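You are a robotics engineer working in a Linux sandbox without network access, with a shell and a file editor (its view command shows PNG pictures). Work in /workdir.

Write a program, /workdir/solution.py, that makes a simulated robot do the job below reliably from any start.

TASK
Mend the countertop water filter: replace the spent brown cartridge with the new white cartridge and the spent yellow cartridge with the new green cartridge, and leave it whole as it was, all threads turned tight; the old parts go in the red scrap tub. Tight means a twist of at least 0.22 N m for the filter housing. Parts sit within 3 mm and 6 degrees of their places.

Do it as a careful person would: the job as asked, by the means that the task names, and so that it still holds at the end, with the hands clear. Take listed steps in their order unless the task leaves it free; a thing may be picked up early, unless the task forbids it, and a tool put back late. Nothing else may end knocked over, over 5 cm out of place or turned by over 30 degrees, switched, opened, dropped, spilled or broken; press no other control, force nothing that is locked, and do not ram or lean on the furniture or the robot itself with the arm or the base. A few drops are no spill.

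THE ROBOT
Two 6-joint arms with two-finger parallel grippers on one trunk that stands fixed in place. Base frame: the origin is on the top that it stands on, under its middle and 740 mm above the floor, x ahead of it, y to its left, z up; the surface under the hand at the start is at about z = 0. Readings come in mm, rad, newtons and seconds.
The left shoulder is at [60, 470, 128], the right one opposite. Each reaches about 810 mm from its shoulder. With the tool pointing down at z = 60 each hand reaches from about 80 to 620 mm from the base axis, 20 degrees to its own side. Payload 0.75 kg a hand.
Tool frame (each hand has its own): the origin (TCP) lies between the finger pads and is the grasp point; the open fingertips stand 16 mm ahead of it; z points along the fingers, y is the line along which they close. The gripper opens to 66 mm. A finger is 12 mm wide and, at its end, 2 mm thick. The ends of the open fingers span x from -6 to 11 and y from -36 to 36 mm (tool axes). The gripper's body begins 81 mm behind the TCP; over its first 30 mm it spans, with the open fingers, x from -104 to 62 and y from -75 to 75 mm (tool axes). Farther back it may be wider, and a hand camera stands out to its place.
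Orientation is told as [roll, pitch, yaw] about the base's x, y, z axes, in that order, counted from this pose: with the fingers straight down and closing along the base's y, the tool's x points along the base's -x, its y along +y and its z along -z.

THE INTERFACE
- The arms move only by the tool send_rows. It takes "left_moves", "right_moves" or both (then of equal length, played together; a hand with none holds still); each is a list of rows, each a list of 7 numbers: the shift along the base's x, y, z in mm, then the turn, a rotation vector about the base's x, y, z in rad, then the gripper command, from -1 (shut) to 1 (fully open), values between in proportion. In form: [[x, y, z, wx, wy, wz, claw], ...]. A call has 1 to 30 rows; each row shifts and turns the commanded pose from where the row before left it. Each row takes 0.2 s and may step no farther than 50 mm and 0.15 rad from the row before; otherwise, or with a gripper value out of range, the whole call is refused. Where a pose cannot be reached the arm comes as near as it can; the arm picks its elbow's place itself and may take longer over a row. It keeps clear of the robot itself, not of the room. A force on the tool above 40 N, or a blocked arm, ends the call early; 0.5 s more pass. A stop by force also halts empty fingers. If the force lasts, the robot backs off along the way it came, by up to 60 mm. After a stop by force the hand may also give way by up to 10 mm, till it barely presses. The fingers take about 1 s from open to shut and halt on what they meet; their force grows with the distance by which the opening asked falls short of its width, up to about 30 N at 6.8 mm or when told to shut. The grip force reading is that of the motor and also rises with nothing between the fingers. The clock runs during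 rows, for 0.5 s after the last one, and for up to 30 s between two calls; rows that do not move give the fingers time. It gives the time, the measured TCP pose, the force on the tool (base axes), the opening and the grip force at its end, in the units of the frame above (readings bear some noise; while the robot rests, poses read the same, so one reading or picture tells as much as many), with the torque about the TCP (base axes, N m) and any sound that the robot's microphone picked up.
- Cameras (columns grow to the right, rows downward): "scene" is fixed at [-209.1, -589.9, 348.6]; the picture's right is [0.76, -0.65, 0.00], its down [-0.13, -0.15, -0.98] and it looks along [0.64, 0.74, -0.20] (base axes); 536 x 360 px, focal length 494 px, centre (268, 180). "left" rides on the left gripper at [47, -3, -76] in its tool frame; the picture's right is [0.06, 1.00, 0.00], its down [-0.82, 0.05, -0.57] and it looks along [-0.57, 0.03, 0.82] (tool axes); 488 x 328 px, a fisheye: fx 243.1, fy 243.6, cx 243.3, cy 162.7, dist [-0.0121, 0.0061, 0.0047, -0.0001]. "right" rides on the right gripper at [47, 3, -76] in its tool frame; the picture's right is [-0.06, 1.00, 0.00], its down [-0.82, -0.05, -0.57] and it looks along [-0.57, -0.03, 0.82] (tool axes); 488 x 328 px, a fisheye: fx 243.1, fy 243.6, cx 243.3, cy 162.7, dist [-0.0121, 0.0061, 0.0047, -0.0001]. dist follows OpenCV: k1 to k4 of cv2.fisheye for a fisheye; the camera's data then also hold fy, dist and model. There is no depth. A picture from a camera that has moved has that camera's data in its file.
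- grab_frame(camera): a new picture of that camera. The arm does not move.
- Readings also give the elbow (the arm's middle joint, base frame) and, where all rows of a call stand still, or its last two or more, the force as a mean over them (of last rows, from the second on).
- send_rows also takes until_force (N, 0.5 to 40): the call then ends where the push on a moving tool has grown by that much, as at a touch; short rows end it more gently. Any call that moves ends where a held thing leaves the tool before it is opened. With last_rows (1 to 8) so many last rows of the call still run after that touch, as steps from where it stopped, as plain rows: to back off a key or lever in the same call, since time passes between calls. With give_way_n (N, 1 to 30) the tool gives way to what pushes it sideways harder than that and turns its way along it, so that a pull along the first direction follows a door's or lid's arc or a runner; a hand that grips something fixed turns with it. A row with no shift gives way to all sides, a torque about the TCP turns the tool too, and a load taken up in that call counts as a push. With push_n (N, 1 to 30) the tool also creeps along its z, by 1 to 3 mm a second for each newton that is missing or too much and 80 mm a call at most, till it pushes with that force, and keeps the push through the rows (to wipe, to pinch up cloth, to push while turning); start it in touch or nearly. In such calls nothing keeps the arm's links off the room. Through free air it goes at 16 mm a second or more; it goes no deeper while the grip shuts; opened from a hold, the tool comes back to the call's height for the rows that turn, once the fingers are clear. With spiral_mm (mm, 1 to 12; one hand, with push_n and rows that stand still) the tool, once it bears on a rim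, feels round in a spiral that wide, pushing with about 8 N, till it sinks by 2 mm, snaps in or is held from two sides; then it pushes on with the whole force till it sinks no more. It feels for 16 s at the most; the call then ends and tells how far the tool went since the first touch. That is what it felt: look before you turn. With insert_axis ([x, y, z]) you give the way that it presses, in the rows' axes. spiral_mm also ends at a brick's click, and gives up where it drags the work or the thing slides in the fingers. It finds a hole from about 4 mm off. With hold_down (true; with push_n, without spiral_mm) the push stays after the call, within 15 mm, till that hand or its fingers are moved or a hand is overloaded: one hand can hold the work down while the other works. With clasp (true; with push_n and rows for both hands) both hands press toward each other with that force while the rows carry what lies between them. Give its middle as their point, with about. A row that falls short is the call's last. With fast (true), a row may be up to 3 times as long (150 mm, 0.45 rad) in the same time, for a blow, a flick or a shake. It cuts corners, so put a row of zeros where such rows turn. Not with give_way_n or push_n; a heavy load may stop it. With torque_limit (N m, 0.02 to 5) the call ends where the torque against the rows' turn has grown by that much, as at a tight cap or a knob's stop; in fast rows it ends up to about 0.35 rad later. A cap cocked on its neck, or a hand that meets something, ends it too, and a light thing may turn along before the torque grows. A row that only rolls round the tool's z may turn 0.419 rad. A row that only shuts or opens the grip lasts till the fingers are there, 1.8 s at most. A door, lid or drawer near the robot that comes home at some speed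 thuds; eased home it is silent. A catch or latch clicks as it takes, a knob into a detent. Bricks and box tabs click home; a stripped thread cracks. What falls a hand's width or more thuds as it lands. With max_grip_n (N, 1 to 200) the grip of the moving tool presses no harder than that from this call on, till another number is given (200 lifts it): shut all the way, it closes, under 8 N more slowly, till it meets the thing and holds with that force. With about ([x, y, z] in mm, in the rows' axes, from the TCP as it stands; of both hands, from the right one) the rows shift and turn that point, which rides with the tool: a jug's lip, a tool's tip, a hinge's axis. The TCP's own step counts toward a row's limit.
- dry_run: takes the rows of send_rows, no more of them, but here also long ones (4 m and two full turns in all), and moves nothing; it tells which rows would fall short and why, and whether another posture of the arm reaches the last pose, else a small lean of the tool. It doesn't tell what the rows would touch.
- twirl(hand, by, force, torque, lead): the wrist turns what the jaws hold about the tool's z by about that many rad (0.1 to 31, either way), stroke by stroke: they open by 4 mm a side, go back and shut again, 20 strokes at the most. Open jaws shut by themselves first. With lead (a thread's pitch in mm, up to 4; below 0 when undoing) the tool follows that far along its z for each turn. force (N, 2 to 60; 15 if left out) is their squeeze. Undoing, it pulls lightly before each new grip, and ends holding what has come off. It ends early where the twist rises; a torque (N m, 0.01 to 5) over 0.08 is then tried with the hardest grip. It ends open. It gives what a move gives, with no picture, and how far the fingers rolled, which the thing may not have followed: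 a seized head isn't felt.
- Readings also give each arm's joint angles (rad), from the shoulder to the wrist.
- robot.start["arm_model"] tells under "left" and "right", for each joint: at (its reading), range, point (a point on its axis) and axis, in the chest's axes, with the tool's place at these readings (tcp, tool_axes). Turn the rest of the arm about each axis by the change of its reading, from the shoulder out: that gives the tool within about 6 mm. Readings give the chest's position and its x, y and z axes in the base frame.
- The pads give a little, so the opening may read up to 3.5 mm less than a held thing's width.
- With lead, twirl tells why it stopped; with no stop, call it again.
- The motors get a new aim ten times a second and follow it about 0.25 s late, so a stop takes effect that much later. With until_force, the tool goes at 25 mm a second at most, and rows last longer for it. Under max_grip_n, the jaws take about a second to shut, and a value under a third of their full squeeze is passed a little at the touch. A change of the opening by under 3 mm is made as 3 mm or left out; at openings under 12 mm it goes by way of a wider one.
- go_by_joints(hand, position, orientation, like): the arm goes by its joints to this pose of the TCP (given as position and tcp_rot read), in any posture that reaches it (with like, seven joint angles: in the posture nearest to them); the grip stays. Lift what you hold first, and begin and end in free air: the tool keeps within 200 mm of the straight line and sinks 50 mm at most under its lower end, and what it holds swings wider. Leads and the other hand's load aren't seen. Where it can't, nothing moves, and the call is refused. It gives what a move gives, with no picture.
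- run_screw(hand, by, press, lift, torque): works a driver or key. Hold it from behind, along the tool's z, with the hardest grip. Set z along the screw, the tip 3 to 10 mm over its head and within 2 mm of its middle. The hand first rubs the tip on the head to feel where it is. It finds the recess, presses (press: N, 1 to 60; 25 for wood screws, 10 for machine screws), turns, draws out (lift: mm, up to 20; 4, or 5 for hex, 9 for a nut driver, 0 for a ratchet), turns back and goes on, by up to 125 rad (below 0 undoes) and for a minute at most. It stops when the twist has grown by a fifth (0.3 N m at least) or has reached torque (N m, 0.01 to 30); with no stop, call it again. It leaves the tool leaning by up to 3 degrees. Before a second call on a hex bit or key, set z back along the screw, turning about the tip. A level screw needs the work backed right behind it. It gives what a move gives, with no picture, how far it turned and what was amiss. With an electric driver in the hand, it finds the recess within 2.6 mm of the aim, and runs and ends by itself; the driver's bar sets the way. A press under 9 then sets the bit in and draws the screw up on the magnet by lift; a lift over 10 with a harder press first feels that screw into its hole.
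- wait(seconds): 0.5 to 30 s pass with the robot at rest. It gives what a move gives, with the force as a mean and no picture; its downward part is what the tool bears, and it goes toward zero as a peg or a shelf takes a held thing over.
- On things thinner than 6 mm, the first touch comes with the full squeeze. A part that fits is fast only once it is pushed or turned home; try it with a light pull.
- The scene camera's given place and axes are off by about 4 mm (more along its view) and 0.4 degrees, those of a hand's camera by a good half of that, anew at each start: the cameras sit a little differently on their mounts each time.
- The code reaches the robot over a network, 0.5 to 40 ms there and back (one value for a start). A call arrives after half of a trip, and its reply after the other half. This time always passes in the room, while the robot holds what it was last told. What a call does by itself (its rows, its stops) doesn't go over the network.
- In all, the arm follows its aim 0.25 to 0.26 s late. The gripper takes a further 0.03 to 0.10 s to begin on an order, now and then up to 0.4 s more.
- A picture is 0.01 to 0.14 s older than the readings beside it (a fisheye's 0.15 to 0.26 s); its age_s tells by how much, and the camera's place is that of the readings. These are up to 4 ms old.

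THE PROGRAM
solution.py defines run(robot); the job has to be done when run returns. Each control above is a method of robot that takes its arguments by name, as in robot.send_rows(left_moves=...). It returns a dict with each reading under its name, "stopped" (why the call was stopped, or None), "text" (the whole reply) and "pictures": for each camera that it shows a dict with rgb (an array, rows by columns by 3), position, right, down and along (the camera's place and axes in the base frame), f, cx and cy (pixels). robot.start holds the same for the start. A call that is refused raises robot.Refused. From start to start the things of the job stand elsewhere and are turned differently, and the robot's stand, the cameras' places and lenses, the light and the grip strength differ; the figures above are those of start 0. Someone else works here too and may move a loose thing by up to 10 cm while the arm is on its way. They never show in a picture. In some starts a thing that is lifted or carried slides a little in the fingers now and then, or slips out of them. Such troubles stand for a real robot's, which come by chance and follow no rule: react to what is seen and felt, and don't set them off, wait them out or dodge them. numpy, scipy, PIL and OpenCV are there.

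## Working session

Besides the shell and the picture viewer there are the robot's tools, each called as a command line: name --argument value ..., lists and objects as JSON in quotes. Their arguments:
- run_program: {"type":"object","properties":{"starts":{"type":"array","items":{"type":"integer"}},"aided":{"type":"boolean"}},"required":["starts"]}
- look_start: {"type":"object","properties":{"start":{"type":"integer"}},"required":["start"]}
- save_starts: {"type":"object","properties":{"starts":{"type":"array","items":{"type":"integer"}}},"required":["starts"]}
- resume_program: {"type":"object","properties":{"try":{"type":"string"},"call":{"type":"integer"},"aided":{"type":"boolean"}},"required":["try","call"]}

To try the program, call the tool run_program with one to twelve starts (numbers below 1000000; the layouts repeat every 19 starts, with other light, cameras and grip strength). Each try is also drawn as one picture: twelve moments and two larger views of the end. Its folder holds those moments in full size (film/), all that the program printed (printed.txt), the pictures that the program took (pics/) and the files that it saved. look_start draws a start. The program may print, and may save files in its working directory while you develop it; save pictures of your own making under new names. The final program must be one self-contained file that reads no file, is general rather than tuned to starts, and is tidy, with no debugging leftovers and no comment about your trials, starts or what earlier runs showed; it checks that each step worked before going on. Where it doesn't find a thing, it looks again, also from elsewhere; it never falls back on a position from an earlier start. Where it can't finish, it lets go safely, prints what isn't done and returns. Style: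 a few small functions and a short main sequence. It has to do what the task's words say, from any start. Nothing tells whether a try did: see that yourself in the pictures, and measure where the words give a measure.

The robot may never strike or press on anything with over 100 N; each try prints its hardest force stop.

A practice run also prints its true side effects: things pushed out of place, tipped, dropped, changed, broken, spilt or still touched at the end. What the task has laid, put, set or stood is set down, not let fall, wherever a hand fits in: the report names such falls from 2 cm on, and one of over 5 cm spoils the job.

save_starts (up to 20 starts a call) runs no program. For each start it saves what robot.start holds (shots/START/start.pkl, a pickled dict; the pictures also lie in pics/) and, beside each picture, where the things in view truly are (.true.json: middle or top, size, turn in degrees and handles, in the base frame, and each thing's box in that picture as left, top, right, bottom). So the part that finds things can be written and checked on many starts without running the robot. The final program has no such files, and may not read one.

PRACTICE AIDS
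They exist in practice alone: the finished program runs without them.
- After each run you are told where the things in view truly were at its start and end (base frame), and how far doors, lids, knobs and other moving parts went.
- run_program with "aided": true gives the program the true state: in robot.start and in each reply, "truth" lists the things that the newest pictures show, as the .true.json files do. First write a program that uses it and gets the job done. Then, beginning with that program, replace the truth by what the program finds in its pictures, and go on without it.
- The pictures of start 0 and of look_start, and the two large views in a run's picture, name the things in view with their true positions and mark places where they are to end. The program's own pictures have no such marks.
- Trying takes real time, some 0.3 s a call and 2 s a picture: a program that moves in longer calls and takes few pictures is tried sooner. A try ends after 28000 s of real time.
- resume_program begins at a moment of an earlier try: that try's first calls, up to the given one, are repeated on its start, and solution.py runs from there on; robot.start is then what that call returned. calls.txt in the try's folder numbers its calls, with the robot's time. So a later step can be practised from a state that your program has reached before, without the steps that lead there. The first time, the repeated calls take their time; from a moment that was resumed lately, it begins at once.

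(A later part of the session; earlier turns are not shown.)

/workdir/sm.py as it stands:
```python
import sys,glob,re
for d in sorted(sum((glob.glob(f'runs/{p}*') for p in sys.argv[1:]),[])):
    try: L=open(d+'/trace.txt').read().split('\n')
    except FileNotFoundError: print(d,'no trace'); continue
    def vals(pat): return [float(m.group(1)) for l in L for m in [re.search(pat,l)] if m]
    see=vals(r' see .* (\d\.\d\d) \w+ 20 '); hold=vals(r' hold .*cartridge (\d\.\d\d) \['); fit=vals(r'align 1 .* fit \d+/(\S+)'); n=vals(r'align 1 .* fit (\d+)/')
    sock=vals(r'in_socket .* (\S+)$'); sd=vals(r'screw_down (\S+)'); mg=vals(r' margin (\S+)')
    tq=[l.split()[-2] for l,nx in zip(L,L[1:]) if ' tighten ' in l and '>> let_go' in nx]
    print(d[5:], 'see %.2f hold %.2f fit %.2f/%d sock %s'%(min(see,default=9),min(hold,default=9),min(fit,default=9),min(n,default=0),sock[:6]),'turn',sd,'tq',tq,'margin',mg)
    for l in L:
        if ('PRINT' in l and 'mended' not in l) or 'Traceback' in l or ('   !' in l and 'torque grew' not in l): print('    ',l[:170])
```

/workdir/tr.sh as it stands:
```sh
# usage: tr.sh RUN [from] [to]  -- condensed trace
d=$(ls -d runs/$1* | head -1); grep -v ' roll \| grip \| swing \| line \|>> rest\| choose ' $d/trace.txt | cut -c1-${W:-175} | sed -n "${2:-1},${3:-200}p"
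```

run_program --starts '[1,2,3,4,5,6]' --aided true

```text
start 1: the program ran to its end; ended at 918 s after 536 calls; force stops 0; side effects: none; picture: runs/014_start1/film.png
truly, at the start (base frame, mm): red seal middle [250.0, 65.0, 40.0], turned -90.0 degrees; white cartridge middle [41.0, 129.0, 48.0], turned 160.0 degrees; red seal middle [250.0, -20.0, 40.0], turned -90.0 degrees; black cartridge middle [250.0, -20.0, 86.0], turned -90.0 degrees; red seal middle [250.0, -105.0, 40.0], turned -90.0 degrees; green cartridge middle [142.0, 89.0, 48.0], turned -110.0 degrees; filter housing middle [250.0, 65.0, 98.0], turned -90.0 degrees; filter housing middle [250.0, -20.0, 98.0], turned -90.0 degrees; filter housing middle [250.0, -105.0, 98.0], turned -90.0 degrees; filter spout middle [250.0, -215.0, 125.0], turned -90.0 degrees; spent brown cartridge middle [250.0, 65.0, 86.0], turned -90.0 degrees; spent yellow cartridge middle [250.0, -105.0, 86.0], turned -90.0 degrees; red scrap tub top [258.0, 300.0, 4.0], turned 49.0 degrees; leaflet middle [484.0, 185.0, 133.0], turned -88.0 degrees; filter base middle [250.0, -41.0, 30.0], turned -90.0 degrees; seal board middle [390.0, -190.0, 13.0], turned -90.0 degrees
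truly, at the end (base frame, mm): red seal middle [250.0, 65.0, 40.0], turned -90.0 degrees; white cartridge middle [41.0, 129.0, 48.0], turned 160.0 degrees; red seal middle [250.0, -20.0, 40.0], turned -90.0 degrees; black cartridge middle [250.0, -20.0, 86.0], turned -90.0 degrees; red seal middle [250.0, -105.0, 40.0], turned -90.0 degrees; green cartridge middle [142.0, 89.0, 48.0], turned -110.0 degrees; filter housing middle [250.0, 65.0, 98.0], turned -90.0 degrees; filter housing middle [250.0, -20.0, 98.0], turned -90.0 degrees; filter housing middle [250.0, -105.0, 98.0], turned -90.0 degrees; filter spout middle [250.0, -215.0, 125.0], turned -90.0 degrees; spent brown cartridge middle [250.0, 65.0, 86.0], turned -90.0 degrees; spent yellow cartridge middle [250.0, -105.0, 86.0], turned -90.0 degrees; red scrap tub top [258.0, 300.0, 4.0], turned 49.0 degrees; red scrap tub middle [258.0, 300.0, 20.0], turned 49.0 degrees; leaflet middle [484.0, 185.0, 133.0], turned -88.0 degrees; seal board middle [390.0, -190.0, 13.0], turned -90.0 degrees
Mishap: the white cartridge isn't in sight
Mishap: the white cartridge isn't in sight
Mishap: the white cartridge isn't in sight
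Mishap: the white cartridge isn't in sight
Mishap: the white cartridge isn't in sight
Mishap: the white cartridge isn't in sight
Mishap: the white cartridge isn't in sight
Mishap: the white cartridge isn't in sight
Mishap: the white cartridge isn't in sight
Mishap: the white cartridge isn't in sight
Not done: take the housing off the brown cartridge; lay the brown cartridge in the tub; seat the white cartridge; screw the housing tight over the white cartridge; take the housing off the yellow cartridge; lay the yellow cartridge in the tub; seat the green cartridge; screw the housing tight over the green cartridge
calls 536 time 918.1 cpu 209

start 2: the program ran to its end; ended at 472 s after 313 calls; force stops 0; side effects: none; picture: runs/014_start2/film.png
truly, at the start (base frame, mm): red seal middle [200.0, 15.0, 40.0], turned -90.0 degrees; white cartridge middle [126.0, 221.0, 48.0], turned -26.0 degrees; red seal middle [200.0, -70.0, 40.0], turned -90.0 degrees; black cartridge middle [200.0, -70.0, 86.0], turned -90.0 degrees; red seal middle [200.0, -155.0, 40.0], turned -90.0 degrees; green cartridge middle [53.0, 140.0, 48.0], turned 65.0 degrees; filter housing middle [200.0, 15.0, 98.0], turned -90.0 degrees; filter housing middle [200.0, -70.0, 98.0], turned -90.0 degrees; filter housing middle [200.0, -155.0, 98.0], turned -90.0 degrees; filter spout middle [200.0, -265.0, 125.0], turned -90.0 degrees; spent brown cartridge middle [200.0, 15.0, 86.0], turned -90.0 degrees; spent yellow cartridge middle [200.0, -155.0, 86.0], turned -90.0 degrees; red scrap tub top [267.0, 238.0, 4.0], turned -96.0 degrees; leaflet middle [510.0, 76.0, 133.0], turned -88.0 degrees; seal board middle [340.0, -240.0, 13.0], turned -90.0 degrees; red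 scrap tub middle [267.0, 238.0, 20.0], turned -96.0 degrees
truly, at the end (base frame, mm): red seal middle [200.0, 15.0, 40.0], turned -90.0 degrees; white cartridge middle [200.0, 15.0, 86.0], turned -71.0 degrees; red seal middle [200.0, -70.0, 40.0], turned -90.0 degrees; black cartridge middle [200.0, -70.0, 86.0], turned -90.0 degrees; red seal middle [200.0, -155.0, 40.0], turned -90.0 degrees; green cartridge middle [53.0, 140.0, 48.0], turned 65.0 degrees; filter housing middle [200.0, 15.0, 98.0], turned 31.0 degrees; filter housing middle [200.0, -70.0, 98.0], turned -90.0 degrees; filter housing middle [47.0, -152.0, 56.0], turned -70.0 degrees; filter spout middle [200.0, -264.0, 125.0], turned -90.0 degrees; spent brown cartridge middle [250.0, 247.0, 21.0], turned 172.0 degrees; spent yellow cartridge middle [200.0, -155.0, 86.0], turned -90.0 degrees; red scrap tub top [267.0, 238.0, 4.0], turned -96.0 degrees; filter base middle [200.0, -91.0, 30.0], turned -90.0 degrees; seal board middle [340.0, -240.0, 13.0], turned -90.0 degrees; leaflet middle [510.0, 76.0, 133.0], turned -88.0 degrees
Mishap: row 1 steps farther than a row can; nothing moved
Mishap: row 1 steps farther than a row can; nothing moved
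Mishap: row 1 steps farther than a row can; nothing moved
Mishap: row 1 steps farther than a row can; nothing moved
Mishap: row 1 steps farther than a row can; nothing moved
Mishap: row 1 steps farther than a row can; nothing moved
Mishap: row 1 steps farther than a row can; nothing moved
Mishap: row 1 steps farther than a row can; nothing moved
Mishap: row 1 steps farther than a row can; nothing moved
Mishap: row 1 steps farther than a row can; nothing moved
Mishap: row 1 steps farther than a row can; nothing moved
Mishap: row 1 steps farther than a row can; nothing moved
Mishap: row 1 steps farther than a row can; nothing moved
Mishap: row 1 steps farther than a row can; nothing moved
Mishap: row 1 steps farther than a row can; nothing moved
Mishap: row 1 steps farther than a row can; nothing moved
Not done: lay the yellow cartridge in the tub; seat the green cartridge; screw the housing tight over the green cartridge; take the hands clear
calls 297 time 471.8 cpu 25

start 3: the program ran to its end; ended at 960 s after 559 calls; force stops 0; side effects: none; picture: runs/014_start3/film.png
truly, at the start (base frame, mm): red seal middle [300.0, 15.0, 40.0], turned -90.0 degrees; white cartridge middle [130.0, 148.0, 48.0], turned -105.0 degrees; red seal middle [300.0, -70.0, 40.0], turned -90.0 degrees; black cartridge middle [300.0, -70.0, 86.0], turned -90.0 degrees; red seal middle [300.0, -155.0, 40.0], turned -90.0 degrees; green cartridge middle [128.0, 22.0, 48.0], turned 106.0 degrees; filter housing middle [300.0, 15.0, 98.0], turned -90.0 degrees; filter housing middle [300.0, -70.0, 98.0], turned -90.0 degrees; filter housing middle [300.0, -155.0, 98.0], turned -90.0 degrees; filter spout middle [300.0, -265.0, 125.0], turned -90.0 degrees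; spent brown cartridge middle [300.0, 15.0, 86.0], turned -90.0 degrees; spent yellow cartridge middle [300.0, -155.0, 86.0], turned -90.0 degrees; red scrap tub top [359.0, 218.0, 4.0], turned -93.0 degrees; filter base middle [300.0, -91.0, 30.0], turned -90.0 degrees; red scrap tub middle [359.0, 218.0, 20.0], turned -93.0 degrees; seal board middle [440.0, -240.0, 13.0], turned -90.0 degrees
truly, at the end (base frame, mm): red seal middle [300.0, 15.0, 40.0], turned -90.0 degrees; white cartridge middle [299.0, 15.0, 86.0], turned -122.0 degrees; red seal middle [300.0, -70.0, 40.0], turned -90.0 degrees; black cartridge middle [301.0, -70.0, 86.0], turned -90.0 degrees; red seal middle [301.0, -155.0, 40.0], turned -90.0 degrees; green cartridge middle [301.0, -155.0, 86.0], turned 122.0 degrees; filter housing middle [300.0, 15.0, 98.0], turned -31.0 degrees; filter housing middle [300.0, -70.0, 98.0], turned -89.0 degrees; filter housing middle [301.0, -155.0, 98.0], turned -37.0 degrees; filter spout middle [302.0, -264.0, 125.0], turned -90.0 degrees; spent brown cartridge middle [332.0, 226.0, 21.0], turned 176.0 degrees; spent yellow cartridge middle [371.0, 224.0, 20.0], turned -2.0 degrees; red scrap tub top [359.0, 218.0, 4.0], turned -93.0 degrees; red scrap tub middle [359.0, 218.0, 20.0], turned -93.0 degrees; seal board middle [440.0, -240.0, 13.0], turned -90.0 degrees; filter base middle [301.0, -91.0, 30.0], turned -90.0 degrees
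Mishap: the housing of the brown cartridge doesn't take its thread
Mishap: the housing of the yellow cartridge doesn't get tight
The filter is mended.
calls 559 time 960.5 cpu 31

start 4: the program ran to its end; ended at 730 s after 461 calls; force stops 0; side effects: none; picture: runs/014_start4/film.png
truly, at the start (base frame, mm): red seal middle [300.0, 15.0, 40.0], turned -90.0 degrees; white cartridge middle [158.0, -83.0, 48.0], turned -156.0 degrees; red seal middle [300.0, -70.0, 40.0], turned -90.0 degrees; black cartridge middle [300.0, -70.0, 86.0], turned -90.0 degrees; red seal middle [300.0, -155.0, 40.0], turned -90.0 degrees; green cartridge middle [153.0, 7.0, 48.0], turned 91.0 degrees; filter housing middle [300.0, 15.0, 98.0], turned -90.0 degrees; filter housing middle [300.0, -70.0, 98.0], turned -90.0 degrees; filter housing middle [300.0, -155.0, 98.0], turned -90.0 degrees; filter spout middle [300.0, -265.0, 125.0], turned -90.0 degrees; spent brown cartridge middle [300.0, 15.0, 86.0], turned -90.0 degrees; spent yellow cartridge middle [300.0, -155.0, 86.0], turned -90.0 degrees; red scrap tub top [335.0, 236.0, 4.0], turned -68.0 degrees; filter base middle [300.0, -91.0, 30.0], turned -90.0 degrees; red scrap tub middle [335.0, 236.0, 20.0], turned -68.0 degrees; leaflet middle [599.0, 26.0, 133.0], turned -91.0 degrees
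truly, at the end (base frame, mm): red seal middle [300.0, 15.0, 40.0], turned -90.0 degrees; white cartridge middle [300.0, 14.0, 86.0], turned -148.0 degrees; red seal middle [300.0, -70.0, 40.0], turned -90.0 degrees; black cartridge middle [300.0, -70.0, 86.0], turned -90.0 degrees; red seal middle [300.0, -155.0, 40.0], turned -90.0 degrees; green cartridge middle [299.0, -155.0, 86.0], turned 31.0 degrees; filter housing middle [300.0, 15.0, 98.0], turned 23.0 degrees; filter housing middle [300.0, -70.0, 98.0], turned -90.0 degrees; filter housing middle [300.0, -155.0, 98.0], turned -105.0 degrees; filter spout middle [299.0, -265.0, 125.0], turned -90.0 degrees; spent brown cartridge middle [312.0, 234.0, 20.0], turned -161.0 degrees; spent yellow cartridge middle [356.0, 250.0, 20.0], turned -159.0 degrees; red scrap tub top [335.0, 236.0, 4.0], turned -68.0 degrees; red scrap tub middle [335.0, 236.0, 20.0], turned -68.0 degrees; seal board middle [440.0, -240.0, 13.0], turned -90.0 degrees; filter base middle [300.0, -91.0, 30.0], turned -90.0 degrees
Mishap: the white cartridge doesn't go into its socket
Mishap: the tub isn't where it was
The filter is mended.
calls 461 time 730.0 cpu 31

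start 5: the program ran to its end; ended at 686 s after 428 calls; force stops 0; side effects: none; picture: runs/014_start5/film.png
truly, at the start (base frame, mm): red seal middle [300.0, 15.0, 40.0], turned -90.0 degrees; white cartridge middle [161.0, -61.0, 48.0], turned -161.0 degrees; red seal middle [300.0, -70.0, 40.0], turned -90.0 degrees; black cartridge middle [300.0, -70.0, 86.0], turned -90.0 degrees; red seal middle [300.0, -155.0, 40.0], turned -90.0 degrees; green cartridge middle [197.0, -158.0, 48.0], turned -63.0 degrees; filter housing middle [300.0, 15.0, 98.0], turned -90.0 degrees; filter housing middle [300.0, -70.0, 98.0], turned -90.0 degrees; filter housing middle [300.0, -155.0, 98.0], turned -90.0 degrees; filter spout middle [300.0, -265.0, 125.0], turned -90.0 degrees; spent brown cartridge middle [300.0, 15.0, 86.0], turned -90.0 degrees; spent yellow cartridge middle [300.0, -155.0, 86.0], turned -90.0 degrees; red scrap tub top [252.0, 234.0, 4.0], turned -91.0 degrees; seal board middle [440.0, -240.0, 13.0], turned -90.0 degrees; filter base middle [300.0, -91.0, 30.0], turned -90.0 degrees; red scrap tub middle [252.0, 234.0, 20.0], turned -91.0 degrees
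truly, at the end (base frame, mm): red seal middle [300.0, 15.0, 40.0], turned -90.0 degrees; white cartridge middle [300.0, 15.0, 86.0], turned 156.0 degrees; red seal middle [300.0, -70.0, 40.0], turned -90.0 degrees; black cartridge middle [300.0, -70.0, 86.0], turned -90.0 degrees; red seal middle [300.0, -155.0, 40.0], turned -90.0 degrees; green cartridge middle [300.0, -155.0, 86.0], turned -18.0 degrees; filter housing middle [300.0, 15.0, 98.0], turned 68.0 degrees; filter housing middle [300.0, -70.0, 98.0], turned -90.0 degrees; filter housing middle [300.0, -155.0, 98.0], turned -87.0 degrees; filter spout middle [300.0, -265.0, 125.0], turned -90.0 degrees; spent brown cartridge middle [270.0, 239.0, 20.0], turned -176.0 degrees; spent yellow cartridge middle [224.0, 238.0, 20.0], turned -1.0 degrees; red scrap tub top [252.0, 234.0, 4.0], turned -91.0 degrees; red scrap tub middle [252.0, 234.0, 20.0], turned -91.0 degrees; seal board middle [440.0, -240.0, 13.0], turned -90.0 degrees; filter base middle [300.0, -91.0, 30.0], turned -90.0 degrees
The filter is mended.
calls 428 time 685.6 cpu 28

start 6: the program ran to its end; ended at 719 s after 451 calls; force stops 3, the hardest at 45 N; side effects: wf base was pushed out of place; picture: runs/014_start6/film.png
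truly, at the start (base frame, mm): red seal middle [250.0, 115.0, 40.0], turned -90.0 degrees; white cartridge middle [32.0, 309.0, 48.0], turned 117.0 degrees; red seal middle [250.0, 30.0, 40.0], turned -90.0 degrees; black cartridge middle [250.0, 30.0, 86.0], turned -90.0 degrees; red seal middle [250.0, -55.0, 40.0], turned -90.0 degrees; green cartridge middle [122.0, 221.0, 48.0], turned 103.0 degrees; filter housing middle [250.0, 115.0, 98.0], turned -90.0 degrees; filter housing middle [250.0, 30.0, 98.0], turned -90.0 degrees; filter housing middle [250.0, -55.0, 98.0], turned -90.0 degrees; filter spout middle [250.0, -165.0, 125.0], turned -90.0 degrees; spent brown cartridge middle [250.0, 115.0, 86.0], turned -90.0 degrees; spent yellow cartridge middle [250.0, -55.0, 86.0], turned -90.0 degrees; red scrap tub top [318.0, 311.0, 4.0], turned -72.0 degrees; seal board middle [390.0, -140.0, 13.0], turned -90.0 degrees; red scrap tub middle [318.0, 311.0, 20.0], turned -72.0 degrees; filter base middle [250.0, 9.0, 30.0], turned -90.0 degrees
truly, at the end (base frame, mm): red seal middle [55.0, 118.0, 40.0], turned -57.0 degrees; white cartridge middle [55.0, 118.0, 86.0], turned 14.0 degrees; red seal middle [101.0, 47.0, 40.0], turned -57.0 degrees; black cartridge middle [101.0, 47.0, 86.0], turned -57.0 degrees; red seal middle [148.0, -24.0, 40.0], turned -57.0 degrees; green cartridge middle [30.0, 202.0, 48.0], turned 43.0 degrees; filter housing middle [55.0, 118.0, 106.0], turned 153.0 degrees; filter housing middle [101.0, 47.0, 98.0], turned -57.0 degrees; filter housing middle [148.0, -24.0, 98.0], turned -57.0 degrees; filter spout middle [208.0, -116.0, 125.0], turned -57.0 degrees; spent brown cartridge middle [307.0, 311.0, 21.0], turned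 18.0 degrees; spent yellow cartridge middle [148.0, -24.0, 86.0], turned -57.0 degrees; red scrap tub middle [319.0, 312.0, 20.0], turned -71.0 degrees; seal board middle [390.0, -140.0, 13.0], turned -90.0 degrees
Mishap: the housing of the brown cartridge doesn't take its thread
Mishap: the housing of the brown cartridge doesn't turn freely
Mishap: the filter isn't where it was
Mishap: the housing of the brown cartridge doesn't turn freely
Mishap: the housing of the brown cartridge doesn't turn freely
Mishap: the filter isn't where it was
Mishap: the left hand has missed the housing of the brown cartridge
Mishap: the left arm was stopped: stopped in row 24 (left hand): the force on the tool passed its limit at 40 N (the readings are from after the stop); the commanded pose is now the measured one
Mishap: the left arm was stopped: stopped in row 3 (left hand): the force on the tool passed its limit at 44 N (the readings are from after the stop); the commanded pose is now the measured one
Mishap: the left arm was stopped: stopped in row 3 (left hand): the force on the tool passed its limit at 45 N (the readings are from after the stop); the commanded pose is now the measured one
Not done: screw the housing tight over the white cartridge; take the housing off the yellow cartridge; lay the yellow cartridge in the tub; seat the green cartridge; screw the housing tight over the green cartridge
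calls 451 time 719.0 cpu 29
```

```bash
cd /workdir && python3 sm.py 014 | grep -v "row 1 steps\|isn't in sight" | cut -c1-200; echo; W=170 sh tr.sh 014_start1 1 30 | grep -v align; echo; grep -B12 -m1 'row 1 steps' runs/014_start2/trace.txt | cut -c1-200
```

```text
014_start1 see 9.00 hold 9.00 fit 9.00/0 sock [] turn [] tq [] margin []
     [536 t=918] PRINT Not done: take the housing off the brown cartridge; lay the brown cartridge in the tub; seat the white cartridge; screw the housing tight over the white
014_start2 see 0.65 hold 0.70 fit 0.88/9 sock [0.7] turn [19.04] tq ['0.96'] margin []
     [270 t=453]    ! send_rows None left hand out of reach, approached as far as the arm can: row 11 (row 11: the arm would meet the robot's body; short by 4.0 mm and 0.0 rad
     [271 t=454]    ! send_rows None left hand out of reach, approached as far as the arm can: row 1 (row 1: the arm would meet the robot's body; short by 24.0 mm and 0.052 ra
     [274 t=456]    ! send_rows None left hand out of reach, approached as far as the arm can: row 1 (row 1: the arm would meet the robot's body; short by 21.0 mm and 0.017 ra
     [275 t=457]    ! send_rows None left hand out of reach, approached as far as the arm can: row 1 (row 1: the arm would meet the robot's body; short by 9.0 mm and 0.0 rad)
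     [278 t=459]    ! send_rows None left hand out of reach, approached as far as the arm can: row 1 (row 1: the arm would meet the robot's body; short by 21.0 mm and 0.017 ra
     [279 t=459]    ! send_rows None left hand out of reach, approached as far as the arm can: row 1 (row 1: the arm would meet the robot's body; short by 9.0 mm and 0.0 rad)
     [282 t=462]    ! send_rows None left hand out of reach, approached as far as the arm can: row 1 (row 1: the arm would meet the robot's body; short by 21.0 mm and 0.017 ra
     [283 t=462]    ! send_rows None left hand out of reach, approached as far as the arm can: row 1 (row 1: the arm would meet the robot's body; short by 8.0 mm and 0.0 rad)
     [286 t=464]    ! send_rows None left hand out of reach, approached as far as the arm can: row 1 (row 1: the arm would meet the robot's body; short by 21.0 mm and 0.017 ra
     [287 t=465]    ! send_rows None left hand out of reach, approached as far as the arm can: row 1 (row 1: the arm would meet the robot's body; short by 8.0 mm and 0.0 rad)
     [290 t=467]    ! send_rows None left hand out of reach, approached as far as the arm can: row 1 (row 1: the arm would meet the robot's body; short by 19.0 mm and 0.017 ra
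     [291 t=468]    ! send_rows None left hand out of reach, approached as far as the arm can: row 1 (row 1: the arm would meet the robot's body; short by 8.0 mm and 0.0 rad)
     [294 t=470]    ! send_rows None left hand out of reach, approached as far as the arm can: row 1 (row 1: the arm would meet the robot's body; short by 18.0 mm and 0.017 ra
     [295 t=471]    ! send_rows None left hand out of reach, approached as far as the arm can: row 2 (row 2: the arm would meet the robot's body; short by 8.0 mm and 0.0 rad)
     [297 t=472] PRINT Not done: lay the yellow cartridge in the tub; seat the green cartridge; screw the housing tight over the green cartridge; take the hands clear
014_start3 see 0.63 hold 0.68 fit 0.80/116 sock [0.75, 0.81] turn [19.1, 18.99, 19.3] tq ['1.02', '0.94'] margin []
     [1 t=1]    ! go_by_joints None head pan, tilt: [-0.297, 0.979]
     [2 t=2]    ! send_rows None head pan, tilt: [-0.297, 0.979]
     [3 t=5]    ! send_rows None head pan, tilt: [-0.297, 0.979]
     [4 t=6]    ! go_by_joints None head pan, tilt: [-0.297, 0.979]
     [5 t=7]    ! send_rows None head pan, tilt: [-0.297, 0.979]
     [6 t=9]    ! send_rows None head pan, tilt: [-0.297, 0.979]
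     [7 t=11]    ! send_rows None head pan, tilt: [-0.297, 0.979]
     [8 t=12]    ! wait None head pan, tilt: [-0.297, 0.979]
     [10 t=13]    ! send_rows None head pan, tilt: [-0.297, 0.979]
     [11 t=14]    ! wait None head pan, tilt: [-0.297, 0.979]
     [13 t=15]    ! send_rows None head pan, tilt: [-0.297, 0.979]
     [14 t=16]    ! wait None head pan, tilt: [-0.297, 0.979]
     [16 t=17]    ! send_rows None head pan, tilt: [-0.297, 0.979]
     [17 t=18]    ! wait None head pan, tilt: [-0.297, 0.979]
     [19 t=19]    ! send_rows None head pan, tilt: [-0.297, 0.979]
     [20 t=20]    ! wait None head pan, tilt: [-0.297, 0.979]
     [22 t=21]    ! send_rows None head pan, tilt: [-0.297, 0.979]
     [23 t=22]    ! wait None head pan, tilt: [-0.297, 0.979]
     [25 t=24]    ! send_rows None head pan, tilt: [-0.297, 0.979]
     [26 t=25]    ! wait None head pan, tilt: [-0.297, 0.979]
     [28 t=26]    ! send_rows None head pan, tilt: [-0.297, 0.979]
     [29 t=27]    ! wait None head pan, tilt: [-0.297, 0.979]
     [31 t=28]    ! send_rows None head pan, tilt: [-0.297, 0.979]
     [32 t=29]    ! wait None head pan, tilt: [-0.297, 0.979]
     [34 t=30]    ! send_rows None head pan, tilt: [-0.297, 0.979]
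     [35 t=31]    ! wait None head pan, tilt: [-0.297, 0.979]
     [37 t=32]    ! send_rows None head pan, tilt: [-0.297, 0.979]
     [38 t=33]    ! wait None head pan, tilt: [-0.297, 0.979]
     [40 t=35]    ! send_rows None head pan, tilt: [-0.297, 0.979]
     [41 t=36]    ! wait None head pan, tilt: [-0.297, 0.979]
     [43 t=46]    ! send_rows None head pan, tilt: [-0.297, 0.979]
     [44 t=51]    ! send_rows None head pan, tilt: [-0.297, 0.979]
     [45 t=58]    ! send_rows None head pan, tilt: [-0.297, 0.979]
     [46 t=62]    ! send_rows None head pan, tilt: [-0.297, 0.979]
     [47 t=64]    ! send_rows None head pan, tilt: [-0.297, 0.979]
     [48 t=65]    ! wait None head pan, tilt: [-0.297, 0.979]
     [50 t=66]    ! send_rows None head pan, tilt: [-0.297, 0.979]
     [51 t=67]    ! wait None head pan, tilt: [-0.297, 0.979]
     [53 t=69]    ! send_rows None head pan, tilt: [-0.297, 0.979]
     [54 t=70]    ! wait None head pan, tilt: [-0.297, 0.979]
     [56 t=71]    ! send_rows None head pan, tilt: [-0.297, 0.979]
     [57 t=72]    ! wait None head pan, tilt: [-0.297, 0.979]
     [59 t=81]    ! send_rows None head pan, tilt: [-0.297, 0.979]
     [60 t=84]    ! send_rows None head pan, tilt: [-0.297, 0.979]
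     [61 t=90]    ! send_rows None head pan, tilt: [-0.297, 0.979]
     [62 t=91]    ! send_rows None head pan, tilt: [-0.297, 0.979]
     [63 t=92]    ! wait None head pan, tilt: [-0.297, 0.979]
     [65 t=94]    ! send_rows None head pan, tilt: [-0.297, 0.979]
     [66 t=95]    ! wait None head pan, tilt: [-0.297, 0.979]
     [68 t=96]    ! send_rows None head pan, tilt: [-0.297, 0.979]
     [69 t=97]    ! wait None head pan, tilt: [-0.297, 0.979]
     [71 t=99]    ! send_rows None head pan, tilt: [-0.297, 0.979]
     [72 t=100]    ! wait None head pan, tilt: [-0.297, 0.979]
     [74 t=114]    ! send_rows None head pan, tilt: [-0.297, 0.979]
     [75 t=115]    ! wait None head pan, tilt: [-0.297, 0.979]
     [77 t=116]    ! send_rows None head pan, tilt: [-0.297, 0.979]
     [78 t=117]    ! send_rows None head pan, tilt: [-0.297, 0.979]
     [79 t=118]    ! send_rows None head pan, tilt: [-0.297, 0.979]
     [80 t=120]    ! send_rows None head pan, tilt: [-0.297, 0.979]
     [81 t=122]    ! send_rows None head pan, tilt: [-0.297, 0.979]
     [82 t=125]    ! send_rows None head pan, tilt: [-0.297, 0.979]
     [83 t=126]    ! send_rows None head pan, tilt: [-0.297, 0.979]
     [84 t=130]    ! send_rows None head pan, tilt: [-0.297, 0.979]
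     [85 t=131]    ! send_rows None head pan, tilt: [-0.297, 0.979]
     [86 t=135]    ! send_rows None head pan, tilt: [-0.297, 0.979]
     [87 t=136]    ! send_rows None head pan, tilt: [-0.297, 0.979]
     [88 t=140]    ! send_rows None head pan, tilt: [-0.297, 0.979]
     [89 t=141]    ! send_rows None head pan, tilt: [-0.297, 0.979]
     [90 t=145]    ! send_rows None head pan, tilt: [-0.297, 0.979]
     [91 t=146]    ! send_rows None head pan, tilt: [-0.297, 0.979]
     [92 t=150]    ! send_rows None head pan, tilt: [-0.297, 0.979]
     [93 t=152]    ! send_rows None head pan, tilt: [-0.297, 0.979]
     [94 t=155]    ! send_rows None head pan, tilt: [-0.297, 0.979]
     [95 t=158]    ! send_rows None head pan, tilt: [-0.297, 0.979]
     [96 t=159]    ! wait None head pan, tilt: [-0.297, 0.979]
     [98 t=165]    ! send_rows None head pan, tilt: [-0.297, 0.979]
     [99 t=167]    ! send_rows None head pan, tilt: [-0.297, 0.979]
     [100 t=168]    ! wait None head pan, tilt: [-0.297, 0.979]
     [102 t=170]    ! send_rows None head pan, tilt: [-0.297, 0.979]
     [103 t=171]    ! send_rows None head pan, tilt: [-0.297, 0.979]
     [104 t=172]    ! send_rows None head pan, tilt: [-0.297, 0.979]
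     [105 t=173]    ! send_rows None head pan, tilt: [-0.297, 0.979]
     [106 t=174]    ! send_rows None head pan, tilt: [-0.297, 0.979]
     [107 t=176]    ! send_rows None head pan, tilt: [-0.297, 0.979]
     [108 t=177]    ! wait None head pan, tilt: [-0.297, 0.979]
     [110 t=179]    ! send_rows None head pan, tilt: [-0.297, 0.979]
     [111 t=183]    ! send_rows None head pan, tilt: [-0.297, 0.979]
     [112 t=184]    ! wait None head pan, tilt: [-0.297, 0.979]
     [114 t=185]    ! send_rows None head pan, tilt: [-0.297, 0.979]
     [115 t=186]    ! send_rows None head pan, tilt: [-0.297, 0.979]
     [116 t=187]    ! send_rows None head pan, tilt: [-0.297, 0.979]
     [117 t=188]    ! send_rows None head pan, tilt: [-0.297, 0.979]
     [118 t=190]    ! send_rows None head pan, tilt: [-0.297, 0.979]
     [119 t=191]    ! send_rows None head pan, tilt: [-0.297, 0.979]
     [120 t=192]    ! send_rows None head pan, tilt: [-0.297, 0.979]
     [121 t=192]    ! send_rows None head pan, tilt: [-0.297, 0.979]
     [122 t=193]    ! send_rows None head pan, tilt: [-0.297, 0.979]
     [123 t=195]    ! send_rows None head pan, tilt: [-0.297, 0.979]
     [124 t=196]    ! send_rows None head pan, tilt: [-0.297, 0.979]
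     [125 t=197]    ! wait None head pan, tilt: [-0.297, 0.979]
     [127 t=200]    ! send_rows None head pan, tilt: [-0.297, 0.979]
     [128 t=204]    ! send_rows None head pan, tilt: [-0.297, 0.979]
     [129 t=206]    ! send_rows None head pan, tilt: [-0.297, 0.979]
     [130 t=207]    ! wait None head pan, tilt: [-0.297, 0.979]
     [132 t=211]    ! send_rows None head pan, tilt: [-0.297, 0.979]
     [133 t=212]    ! send_rows None head pan, tilt: [-0.297, 0.979]
     [134 t=213]    ! send_rows None head pan, tilt: [-0.297, 0.979]
     [135 t=215]    ! send_rows None head pan, tilt: [-0.297, 0.979]
     [136 t=216]    ! wait None head pan, tilt: [-0.297, 0.979]
     [138 t=217]    ! send_rows None head pan, tilt: [-0.297, 0.979]
     [139 t=219]    ! send_rows None head pan, tilt: [-0.297, 0.979]
     [140 t=226]    ! send_rows None head pan, tilt: [-0.297, 0.979]
     [141 t=227]    ! wait None head pan, tilt: [-0.297, 0.979]
     [143 t=228]    ! send_rows None head pan, tilt: [-0.297, 0.979]
     [144 t=230]    ! send_rows None head pan, tilt: [-0.297, 0.979]
     [145 t=231]    ! send_rows None head pan, tilt: [-0.297, 0.979]
     [146 t=232]    ! send_rows None head pan, tilt: [-0.297, 0.979]
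     [147 t=232]    ! send_rows None head pan, tilt: [-0.297, 0.979]
     [148 t=234]    ! send_rows None head pan, tilt: [-0.297, 0.979]
     [149 t=236]    ! send_rows None head pan, tilt: [-0.297, 0.979]
     [150 t=236]    ! wait None head pan, tilt: [-0.297, 0.979]
     [152 t=240]    ! send_rows None head pan, tilt: [-0.297, 0.979]
     [153 t=241]    ! wait None head pan, tilt: [-0.297, 0.979]
     [155 t=242]    ! send_rows None head pan, tilt: [-0.297, 0.979]
     [156 t=243]    ! send_rows None head pan, tilt: [-0.297, 0.979]
     [157 t=244]    ! send_rows None head pan, tilt: [-0.297, 0.979]
     [158 t=245]    ! wait None head pan, tilt: [-0.297, 0.979]
     [160 t=247]    ! send_rows None head pan, tilt: [-0.297, 0.979]
     [161 t=248]    ! send_rows None head pan, tilt: [-0.297, 0.979]
     [162 t=248]    ! send_rows None head pan, tilt: [-0.297, 0.979]
     [163 t=249]    ! send_rows None head pan, tilt: [-0.297, 0.979]
     [164 t=250]    ! send_rows None head pan, tilt: [-0.297, 0.979]
     [165 t=251]    ! send_rows None head pan, tilt: [-0.297, 0.979]
     [166 t=252]    ! send_rows None head pan, tilt: [-0.297, 0.979]
     [167 t=253]    ! send_rows None head pan, tilt: [-0.297, 0.979]
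     [168 t=255]    ! send_rows None head pan, tilt: [-0.297, 0.979]
     [169 t=256]    ! send_rows None head pan, tilt: [-0.297, 0.979]
     [170 t=257]    ! send_rows None head pan, tilt: [-0.297, 0.979]
     [171 t=258]    ! send_rows None head pan, tilt: [-0.297, 0.979]
     [172 t=259]    ! send_rows None head pan, tilt: [-0.297, 0.979]
     [173 t=260]    ! send_rows None head pan, tilt: [-0.297, 0.979]
     [174 t=262]    ! send_rows None head pan, tilt: [-0.297, 0.979]
     [175 t=263]    ! wait None head pan, tilt: [-0.297, 0.979]
     [177 t=265]    ! send_rows None head pan, tilt: [-0.297, 0.979]
     [178 t=268]    ! send_rows None head pan, tilt: [-0.297, 0.979]
     [179 t=269]    ! wait None head pan, tilt: [-0.297, 0.979]
     [181 t=271]    ! send_rows None head pan, tilt: [-0.297, 0.979]
     [182 t=272]    ! send_rows None head pan, tilt: [-0.297, 0.979]
     [183 t=273]    ! send_rows None head pan, tilt: [-0.297, 0.979]
     [184 t=274]    ! send_rows None head pan, tilt: [-0.297, 0.979]
     [185 t=276]    ! send_rows None head pan, tilt: [-0.297, 0.979]
     [186 t=277]    ! wait None head pan, tilt: [-0.297, 0.979]
     [188 t=279]    ! send_rows None head pan, tilt: [-0.297, 0.979]
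     [189 t=283]    ! send_rows None head pan, tilt: [-0.297, 0.979]
     [190 t=284]    ! wait None head pan, tilt: [-0.297, 0.979]
     [192 t=285]    ! send_rows None head pan, tilt: [-0.297, 0.979]
     [193 t=288]    ! send_rows None head pan, tilt: [-0.297, 0.979]
     [194 t=289]    ! wait None head pan, tilt: [-0.297, 0.979]
     [196 t=290]    ! send_rows None head pan, tilt: [-0.297, 0.979]
     [197 t=291]    ! send_rows None head pan, tilt: [-0.297, 0.979]
     [198 t=292]    ! send_rows None head pan, tilt: [-0.297, 0.979]
     [199 t=293]    ! send_rows None head pan, tilt: [-0.297, 0.979]
     [200 t=294]    ! send_rows None head pan, tilt: [-0.297, 0.979]
     [201 t=295]    ! send_rows None head pan, tilt: [-0.297, 0.979]
     [202 t=296]    ! send_rows None head pan, tilt: [-0.297, 0.979]
     [203 t=297]    ! send_rows None head pan, tilt: [-0.297, 0.979]
     [204 t=298]    ! send_rows None head pan, tilt: [-0.297, 0.979]
     [205 t=299]    ! send_rows None head pan, tilt: [-0.297, 0.979]
     [206 t=301]    ! send_rows None head pan, tilt: [-0.297, 0.979]
     [207 t=302]    ! send_rows None head pan, tilt: [-0.297, 0.979]
     [208 t=308]    ! send_rows None head pan, tilt: [-0.297, 0.979]
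     [209 t=309]    ! send_rows None head pan, tilt: [-0.297, 0.979]
     [210 t=313]    ! send_rows None head pan, tilt: [-0.297, 0.979]
     [211 t=315]    ! send_rows None head pan, tilt: [-0.297, 0.979]
     [212 t=318]    ! send_rows None head pan, tilt: [-0.297, 0.979]
     [213 t=320]    ! send_rows None head pan, tilt: [-0.297, 0.979]
     [214 t=323]    ! send_rows None head pan, tilt: [-0.297, 0.979]
     [215 t=324]    ! send_rows None head pan, tilt: [-0.297, 0.979]
< truncated lines 199-403 >
...-0.297, 0.979]
     [444 t=746]    ! send_rows None head pan, tilt: [-0.297, 0.979]
     [445 t=748]    ! send_rows None head pan, tilt: [-0.297, 0.979]
     [446 t=750]    ! send_rows None head pan, tilt: [-0.297, 0.979]
     [447 t=750]    ! wait None head pan, tilt: [-0.297, 0.979]
     [449 t=754]    ! send_rows None head pan, tilt: [-0.297, 0.979]
     [450 t=757]    ! send_rows None head pan, tilt: [-0.297, 0.979]
     [451 t=758]    ! send_rows None head pan, tilt: [-0.297, 0.979]
     [452 t=759]    ! wait None head pan, tilt: [-0.297, 0.979]
     [454 t=760]    ! send_rows None head pan, tilt: [-0.297, 0.979]
     [455 t=763]    ! send_rows None head pan, tilt: [-0.297, 0.979]
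     [456 t=764]    ! wait None head pan, tilt: [-0.297, 0.979]
     [458 t=765]    ! send_rows None head pan, tilt: [-0.297, 0.979]
     [459 t=766]    ! send_rows None head pan, tilt: [-0.297, 0.979]
     [460 t=767]    ! send_rows None head pan, tilt: [-0.297, 0.979]
     [461 t=768]    ! send_rows None head pan, tilt: [-0.297, 0.979]
     [462 t=769]    ! send_rows None head pan, tilt: [-0.297, 0.979]
     [463 t=770]    ! send_rows None head pan, tilt: [-0.297, 0.979]
     [464 t=773]    ! send_rows None head pan, tilt: [-0.297, 0.979]
     [465 t=775]    ! send_rows None head pan, tilt: [-0.297, 0.979]
     [466 t=780]    ! send_rows None head pan, tilt: [-0.297, 0.979]
     [467 t=781]    ! send_rows None head pan, tilt: [-0.297, 0.979]
     [468 t=785]    ! send_rows None head pan, tilt: [-0.297, 0.979]
     [469 t=787]    ! send_rows None head pan, tilt: [-0.297, 0.979]
     [470 t=792]    ! send_rows None head pan, tilt: [-0.297, 0.979]
     [471 t=794]    ! send_rows None head pan, tilt: [-0.297, 0.979]
     [472 t=797]    ! send_rows None head pan, tilt: [-0.297, 0.979]
     [473 t=799]    ! send_rows None head pan, tilt: [-0.297, 0.979]
     [474 t=804]    ! send_rows None head pan, tilt: [-0.297, 0.979]
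     [475 t=806]    ! send_rows None head pan, tilt: [-0.297, 0.979]
     [476 t=810]    ! send_rows None head pan, tilt: [-0.297, 0.979]
     [477 t=811]    ! send_rows None head pan, tilt: [-0.297, 0.979]
     [478 t=813]    ! send_rows None head pan, tilt: [-0.297, 0.979]
     [480 t=817]    ! send_rows None head pan, tilt: [-0.297, 0.979]
     [481 t=818]    ! send_rows None head pan, tilt: [-0.297, 0.979]
     [482 t=819]    ! send_rows None head pan, tilt: [-0.297, 0.979]
     [483 t=819]    ! send_rows None head pan, tilt: [-0.297, 0.979]
     [484 t=820]    ! send_rows None head pan, tilt: [-0.297, 0.979]
     [485 t=821]    ! send_rows None head pan, tilt: [-0.297, 0.979]
     [486 t=822]    ! send_rows None head pan, tilt: [-0.297, 0.979]
     [487 t=822]    ! send_rows None head pan, tilt: [-0.297, 0.979]
     [487 t=822] PRINT Mishap: the housing of the yellow cartridge doesn't get tight
     [488 t=823]    ! send_rows None head pan, tilt: [-0.297, 0.979]
     [489 t=824]    ! send_rows None head pan, tilt: [-0.297, 0.979]
     [490 t=826]    ! send_rows None head pan, tilt: [-0.297, 0.979]
     [491 t=827]    ! go_by_joints None head pan, tilt: [-0.297, 0.979]
     [492 t=830]    ! send_rows None head pan, tilt: [-0.297, 0.979]
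     [493 t=831]    ! wait None head pan, tilt: [-0.297, 0.979]
     [495 t=832]    ! send_rows None head pan, tilt: [-0.297, 0.979]
     [496 t=834]    ! send_rows None head pan, tilt: [-0.297, 0.979]
     [497 t=835]    ! send_rows None head pan, tilt: [-0.297, 0.979]
     [498 t=836]    ! send_rows None head pan, tilt: [-0.297, 0.979]
     [499 t=837]    ! send_rows None head pan, tilt: [-0.297, 0.979]
     [500 t=838]    ! send_rows None head pan, tilt: [-0.297, 0.979]
     [501 t=839]    ! send_rows None head pan, tilt: [-0.297, 0.979]
     [502 t=841]    ! send_rows None head pan, tilt: [-0.297, 0.979]
     [503 t=842]    ! send_rows None head pan, tilt: [-0.297, 0.979]
     [504 t=846]    ! send_rows None head pan, tilt: [-0.297, 0.979]
     [505 t=847]    ! send_rows None head pan, tilt: [-0.297, 0.979]
     [506 t=850]    ! send_rows None head pan, tilt: [-0.297, 0.979]
     [507 t=852]    ! send_rows None head pan, tilt: [-0.297, 0.979]
     [508 t=855]    ! send_rows None head pan, tilt: [-0.297, 0.979]
     [509 t=856]    ! send_rows None head pan, tilt: [-0.297, 0.979]
     [510 t=860]    ! send_rows None head pan, tilt: [-0.297, 0.979]
     [511 t=862]    ! send_rows None head pan, tilt: [-0.297, 0.979]
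     [512 t=865]    ! send_rows None head pan, tilt: [-0.297, 0.979]
     [513 t=866]    ! send_rows None head pan, tilt: [-0.297, 0.979]
     [514 t=870]    ! send_rows None head pan, tilt: [-0.297, 0.979]
     [515 t=871]    ! send_rows None head pan, tilt: [-0.297, 0.979]
     [516 t=875]    ! send_rows None head pan, tilt: [-0.297, 0.979]
     [517 t=878]    ! send_rows None head pan, tilt: [-0.297, 0.979]
     [518 t=879]    ! wait None head pan, tilt: [-0.297, 0.979]
     [520 t=886]    ! send_rows None head pan, tilt: [-0.297, 0.979]
     [521 t=891]    ! send_rows None head pan, tilt: [-0.297, 0.979]
     [522 t=892]    ! wait None head pan, tilt: [-0.297, 0.979]
     [524 t=895]    ! send_rows None head pan, tilt: [-0.297, 0.979]
     [525 t=896]    ! wait None head pan, tilt: [-0.297, 0.979]
     [527 t=897]    ! send_rows None head pan, tilt: [-0.297, 0.979]
     [528 t=898]    ! send_rows None head pan, tilt: [-0.297, 0.979]
     [529 t=899]    ! send_rows None head pan, tilt: [-0.297, 0.979]
     [530 t=900]    ! send_rows None head pan, tilt: [-0.297, 0.979]
     [531 t=902]    ! send_rows None head pan, tilt: [-0.297, 0.979]
     [532 t=902]    ! send_rows None head pan, tilt: [-0.297, 0.979]
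     [533 t=904]    ! send_rows None head pan, tilt: [-0.297, 0.979]
     [534 t=907]    ! send_rows None head pan, tilt: [-0.297, 0.979]
     [535 t=909]    ! send_rows None head pan, tilt: [-0.297, 0.979]
     [536 t=912]    ! send_rows None head pan, tilt: [-0.297, 0.979]
     [537 t=914]    ! send_rows None head pan, tilt: [-0.297, 0.979]
     [538 t=917]    ! send_rows None head pan, tilt: [-0.297, 0.979]
     [539 t=919]    ! send_rows None head pan, tilt: [-0.297, 0.979]
     [540 t=923]    ! send_rows None head pan, tilt: [-0.297, 0.979]
     [541 t=925]    ! send_rows None head pan, tilt: [-0.297, 0.979]
     [542 t=928]    ! send_rows None head pan, tilt: [-0.297, 0.979]
     [543 t=930]    ! send_rows None head pan, tilt: [-0.297, 0.979]
     [544 t=935]    ! send_rows None head pan, tilt: [-0.297, 0.979]
     [545 t=936]    ! send_rows None head pan, tilt: [-0.297, 0.979]
     [546 t=940]    ! send_rows None head pan, tilt: [-0.297, 0.979]
     [547 t=942]    ! send_rows None head pan, tilt: [-0.297, 0.979]
     [548 t=943]    ! send_rows None head pan, tilt: [-0.297, 0.979]
     [550 t=948]    ! send_rows None head pan, tilt: [-0.297, 0.979]
     [551 t=949]    ! send_rows None head pan, tilt: [-0.297, 0.979]
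     [552 t=950]    ! send_rows None head pan, tilt: [-0.297, 0.979]
     [553 t=951]    ! send_rows None head pan, tilt: [-0.297, 0.979]
     [554 t=952]    ! send_rows None head pan, tilt: [-0.297, 0.979]
     [555 t=954]    ! wait None head pan, tilt: [-0.297, 0.979]
     [557 t=954]    ! go_by_joints None head pan, tilt: [-0.297, 0.979]
     [558 t=956]    ! send_rows None head pan, tilt: [-0.297, 0.979]
     [559 t=960]    ! send_rows None head pan, tilt: [-0.297, 0.979]
014_start4 see 0.69 hold 0.43 fit 0.83/39 sock [0.69, 0.8] turn [19.04, 19.34] tq ['0.98', '0.61'] margin []
     [167 t=262] PRINT Mishap: the white cartridge doesn't go into its socket
     [354 t=557] PRINT Mishap: the tub isn't where it was
014_start5 see 0.64 hold 0.68 fit 0.79/108 sock [0.78, 0.8] turn [19.31, 18.99] tq ['0.98', '1.08'] margin []
014_start6 see 0.50 hold 0.55 fit 0.14/19 sock [0.78, 0.1] turn [] tq [] margin []
     [235 t=391] PRINT Mishap: the housing of the brown cartridge doesn't take its thread
     [250 t=416]    ! send_rows stopped in row 9 (left hand): the held thing left the tool; the commanded pose is now the measured one stopped in row 9 (left hand): the held t
     [250 t=416] PRINT Mishap: the housing of the brown cartridge doesn't turn freely
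     [277 t=443] PRINT Mishap: the filter isn't where it was
     [286 t=463] PRINT Mishap: the housing of the brown cartridge doesn't turn freely
     [305 t=501]    ! send_rows stopped in row 15 (left hand): the held thing left the tool; the commanded pose is now the measured one stopped in row 15 (left hand): the held
     [305 t=501] PRINT Mishap: the housing of the brown cartridge doesn't turn freely
     [333 t=534] PRINT Mishap: the filter isn't where it was
     [377 t=614]    ! send_rows stopped in row 2 (left hand): the held thing left the tool; the commanded pose is now the measured one stopped in row 2 (left hand): the held t
     [377 t=614] PRINT Mishap: the left hand has missed the housing of the brown cartridge
     [416 t=675]    ! send_rows stopped in row 24 (left hand): the force on the tool passed its limit at 40 N (the readings are from after the stop); the commanded pose is now
     [416 t=675] PRINT Mishap: the left arm was stopped: stopped in row 24 (left hand): the force on the tool passed its limit at 40 N (the readings are from after the stop); 
     [417 t=676]    ! go_by_joints None stops so far: 1, the hardest at 40 N
     [418 t=678]    ! send_rows None stops so far: 1, the hardest at 40 N
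     [419 t=680]    ! wait None stops so far: 1, the hardest at 40 N
     [421 t=682]    ! send_rows None stops so far: 1, the hardest at 40 N
     [422 t=683]    ! send_rows None stops so far: 1, the hardest at 40 N
     [423 t=684]    ! send_rows None stops so far: 1, the hardest at 40 N
     [424 t=685]    ! send_rows None stops so far: 1, the hardest at 40 N
     [425 t=686]    ! send_rows None stops so far: 1, the hardest at 40 N
     [426 t=687]    ! send_rows None stops so far: 1, the hardest at 40 N
     [427 t=688]    ! send_rows None stops so far: 1, the hardest at 40 N
     [428 t=689]    ! send_rows stopped in row 3 (left hand): the force on the tool passed its limit at 44 N (the readings are from after the stop); the commanded pose is now 
     [428 t=689] PRINT Mishap: the left arm was stopped: stopped in row 3 (left hand): the force on the tool passed its limit at 44 N (the readings are from after the stop); t
     [429 t=691]    ! send_rows None stops so far: 2, the hardest at 44 N
     [430 t=692]    ! go_by_joints None stops so far: 2, the hardest at 44 N
     [431 t=693]    ! send_rows None stops so far: 2, the hardest at 44 N
     [432 t=694]    ! send_rows None stops so far: 2, the hardest at 44 N
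     [433 t=695]    ! wait None stops so far: 2, the hardest at 44 N
     [435 t=697]    ! send_rows None stops so far: 2, the hardest at 44 N
     [436 t=698]    ! send_rows None stops so far: 2, the hardest at 44 N
     [437 t=699]    ! send_rows None stops so far: 2, the hardest at 44 N
     [438 t=700]    ! send_rows None stops so far: 2, the hardest at 44 N
     [439 t=701]    ! send_rows stopped in row 3 (left hand): the force on the tool passed its limit at 45 N (the readings are from after the stop); the commanded pose is now 
     [439 t=701] PRINT Mishap: the left arm was stopped: stopped in row 3 (left hand): the force on the tool passed its limit at 45 N (the readings are from after the stop); t
     [440 t=703]    ! send_rows None stops so far: 3, the hardest at 45 N
     [441 t=705]    ! go_by_joints None stops so far: 3, the hardest at 45 N
     [442 t=706]    ! wait None stops so far: 3, the hardest at 45 N
     [444 t=708]    ! send_rows None stops so far: 3, the hardest at 45 N
     [445 t=709]    ! send_rows None stops so far: 3, the hardest at 45 N
     [446 t=710]    ! send_rows None stops so far: 3, the hardest at 45 N
     [447 t=711]    ! send_rows None stops so far: 3, the hardest at 45 N
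     [448 t=713]    ! send_rows None stops so far: 3, the hardest at 45 N
     [449 t=714]    ! wait None stops so far: 3, the hardest at 45 N
     [451 t=719]    ! send_rows None stops so far: 3, the hardest at 45 N
     [451 t=719] PRINT Not done: screw the housing tight over the white cartridge; take the housing off the yellow cartridge; lay the yellow cartridge in the tub; seat the gre

[0 t=0] >> survey 
[42 t=35]     slab blue 0.18
[42 t=35]     slab blue 0.24
[42 t=35]     slab red 0.66
[42 t=35]     tub 12 True [266.  302.    0.8] [([258.0, 300.0, 20.0], 49.0)]
[73 t=100]     slab red 0.67
[73 t=100]     tub 12 True [258.  302.    0.8] [([258.0, 300.0, 20.0], 49.0)]
[73 t=100]     see white cartridge 0.37 standing 450 [ 38.8 131.5   0. ]
[73 t=100]     see white cartridge 0.24 lying 450 [365.  301.4  16.5]
[73 t=100]     find_loose white cartridge 12 450 False None 
[73 t=100]     see green cartridge 0.84 standing 450 [141.1  91.6   0. ]
[73 t=100]     find_loose green cartridge 12 450 True None est [141.1  91.6  47.5] tilt 0.0 err [-0.9  2.6 -0.5] truetilt 0
[73 t=100] >> search white cartridge
[114 t=173]     see white cartridge 0.36 standing 450 [ 39.3 131.1   0. ]
[114 t=173]     see white cartridge 0.22 lying 450 [362.3 297.4  16.5]
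[114 t=173]     find_loose white cartridge 12 450 False None 
[114 t=173] PRINT Mishap: the white cartridge isn't in sight
[114 t=173] >> recover 
[114 t=173] >> search white cartridge
[156 t=245]     see white cartridge 0.37 standing 450 [ 38.9 131.5   0. ]
[156 t=245]     see white cartridge 0.22 lying 450 [363.5 296.7  16.5]
[156 t=245]     find_loose white cartridge 12 450 False None 
[156 t=245] PRINT Mishap: the white cartridge isn't in sight

[265 t=435]     choose left 96 95 room 4
[265 t=435] >> pick left yellow cartridge
[266 t=438]        line r 1 p [  47.4 -156.4  241.1] tip z 241.1 miss [-0.5  0.3  0.4] 0.2 F [0.9, -1.2, -5.0] T [0.06, -0.05, -0.09] j6 1.15 gap 66.0 
[267 t=442]        swing r 1 p [ 259.3 -421.2  292.2] tip z 292.2  F [4.9, 2.5, 3.1] T [0.1, -0.05, -0.12] j6 0.28 gap 66.0 
[267 t=442]     choose left 96 95 room 4
[268 t=444]        grip l 1 p [257.8 423.1 286.6] tip z 286.6  F [1.7, -2.9, 0.6] T [0.03, -0.15, 0.14] j6 0.22 gap 53.0 
[270 t=453]    ! send_rows None left hand out of reach, approached as far as the arm can: row 11 (row 11: the arm would meet the robot's body; short by 4.0 mm and 0.0 rad)
[270 t=453]        swing l 2 p [ 155.8 -139.9  193.7] tip z 193.7  F [2.5, 17.2, -2.4] T [0.16, 0.09, -0.03] j6 1.41 gap 53.0 
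[271 t=454]    ! send_rows None left hand out of reach, approached as far as the arm can: row 1 (row 1: the arm would meet the robot's body; short by 24.0 mm and 0.052 rad)
[271 t=454]        line l 1 p [ 156.  -140.2  193.4] tip z 193.4 miss [ 1.5  2.5 40.5] 1.8 F [2.4, 19.3, -3.1] T [0.1, 0.11, -0.13] j6 1.41 gap 53.0 
[273 t=455]     align 1 False filter [203.8 -70.3] 0.9 fit 10/0.91 err [ 3.8 -0.3]
[273 t=455] >> search filter
[273 t=455] PRINT Mishap: row 1 steps farther than a row can; nothing moved
```

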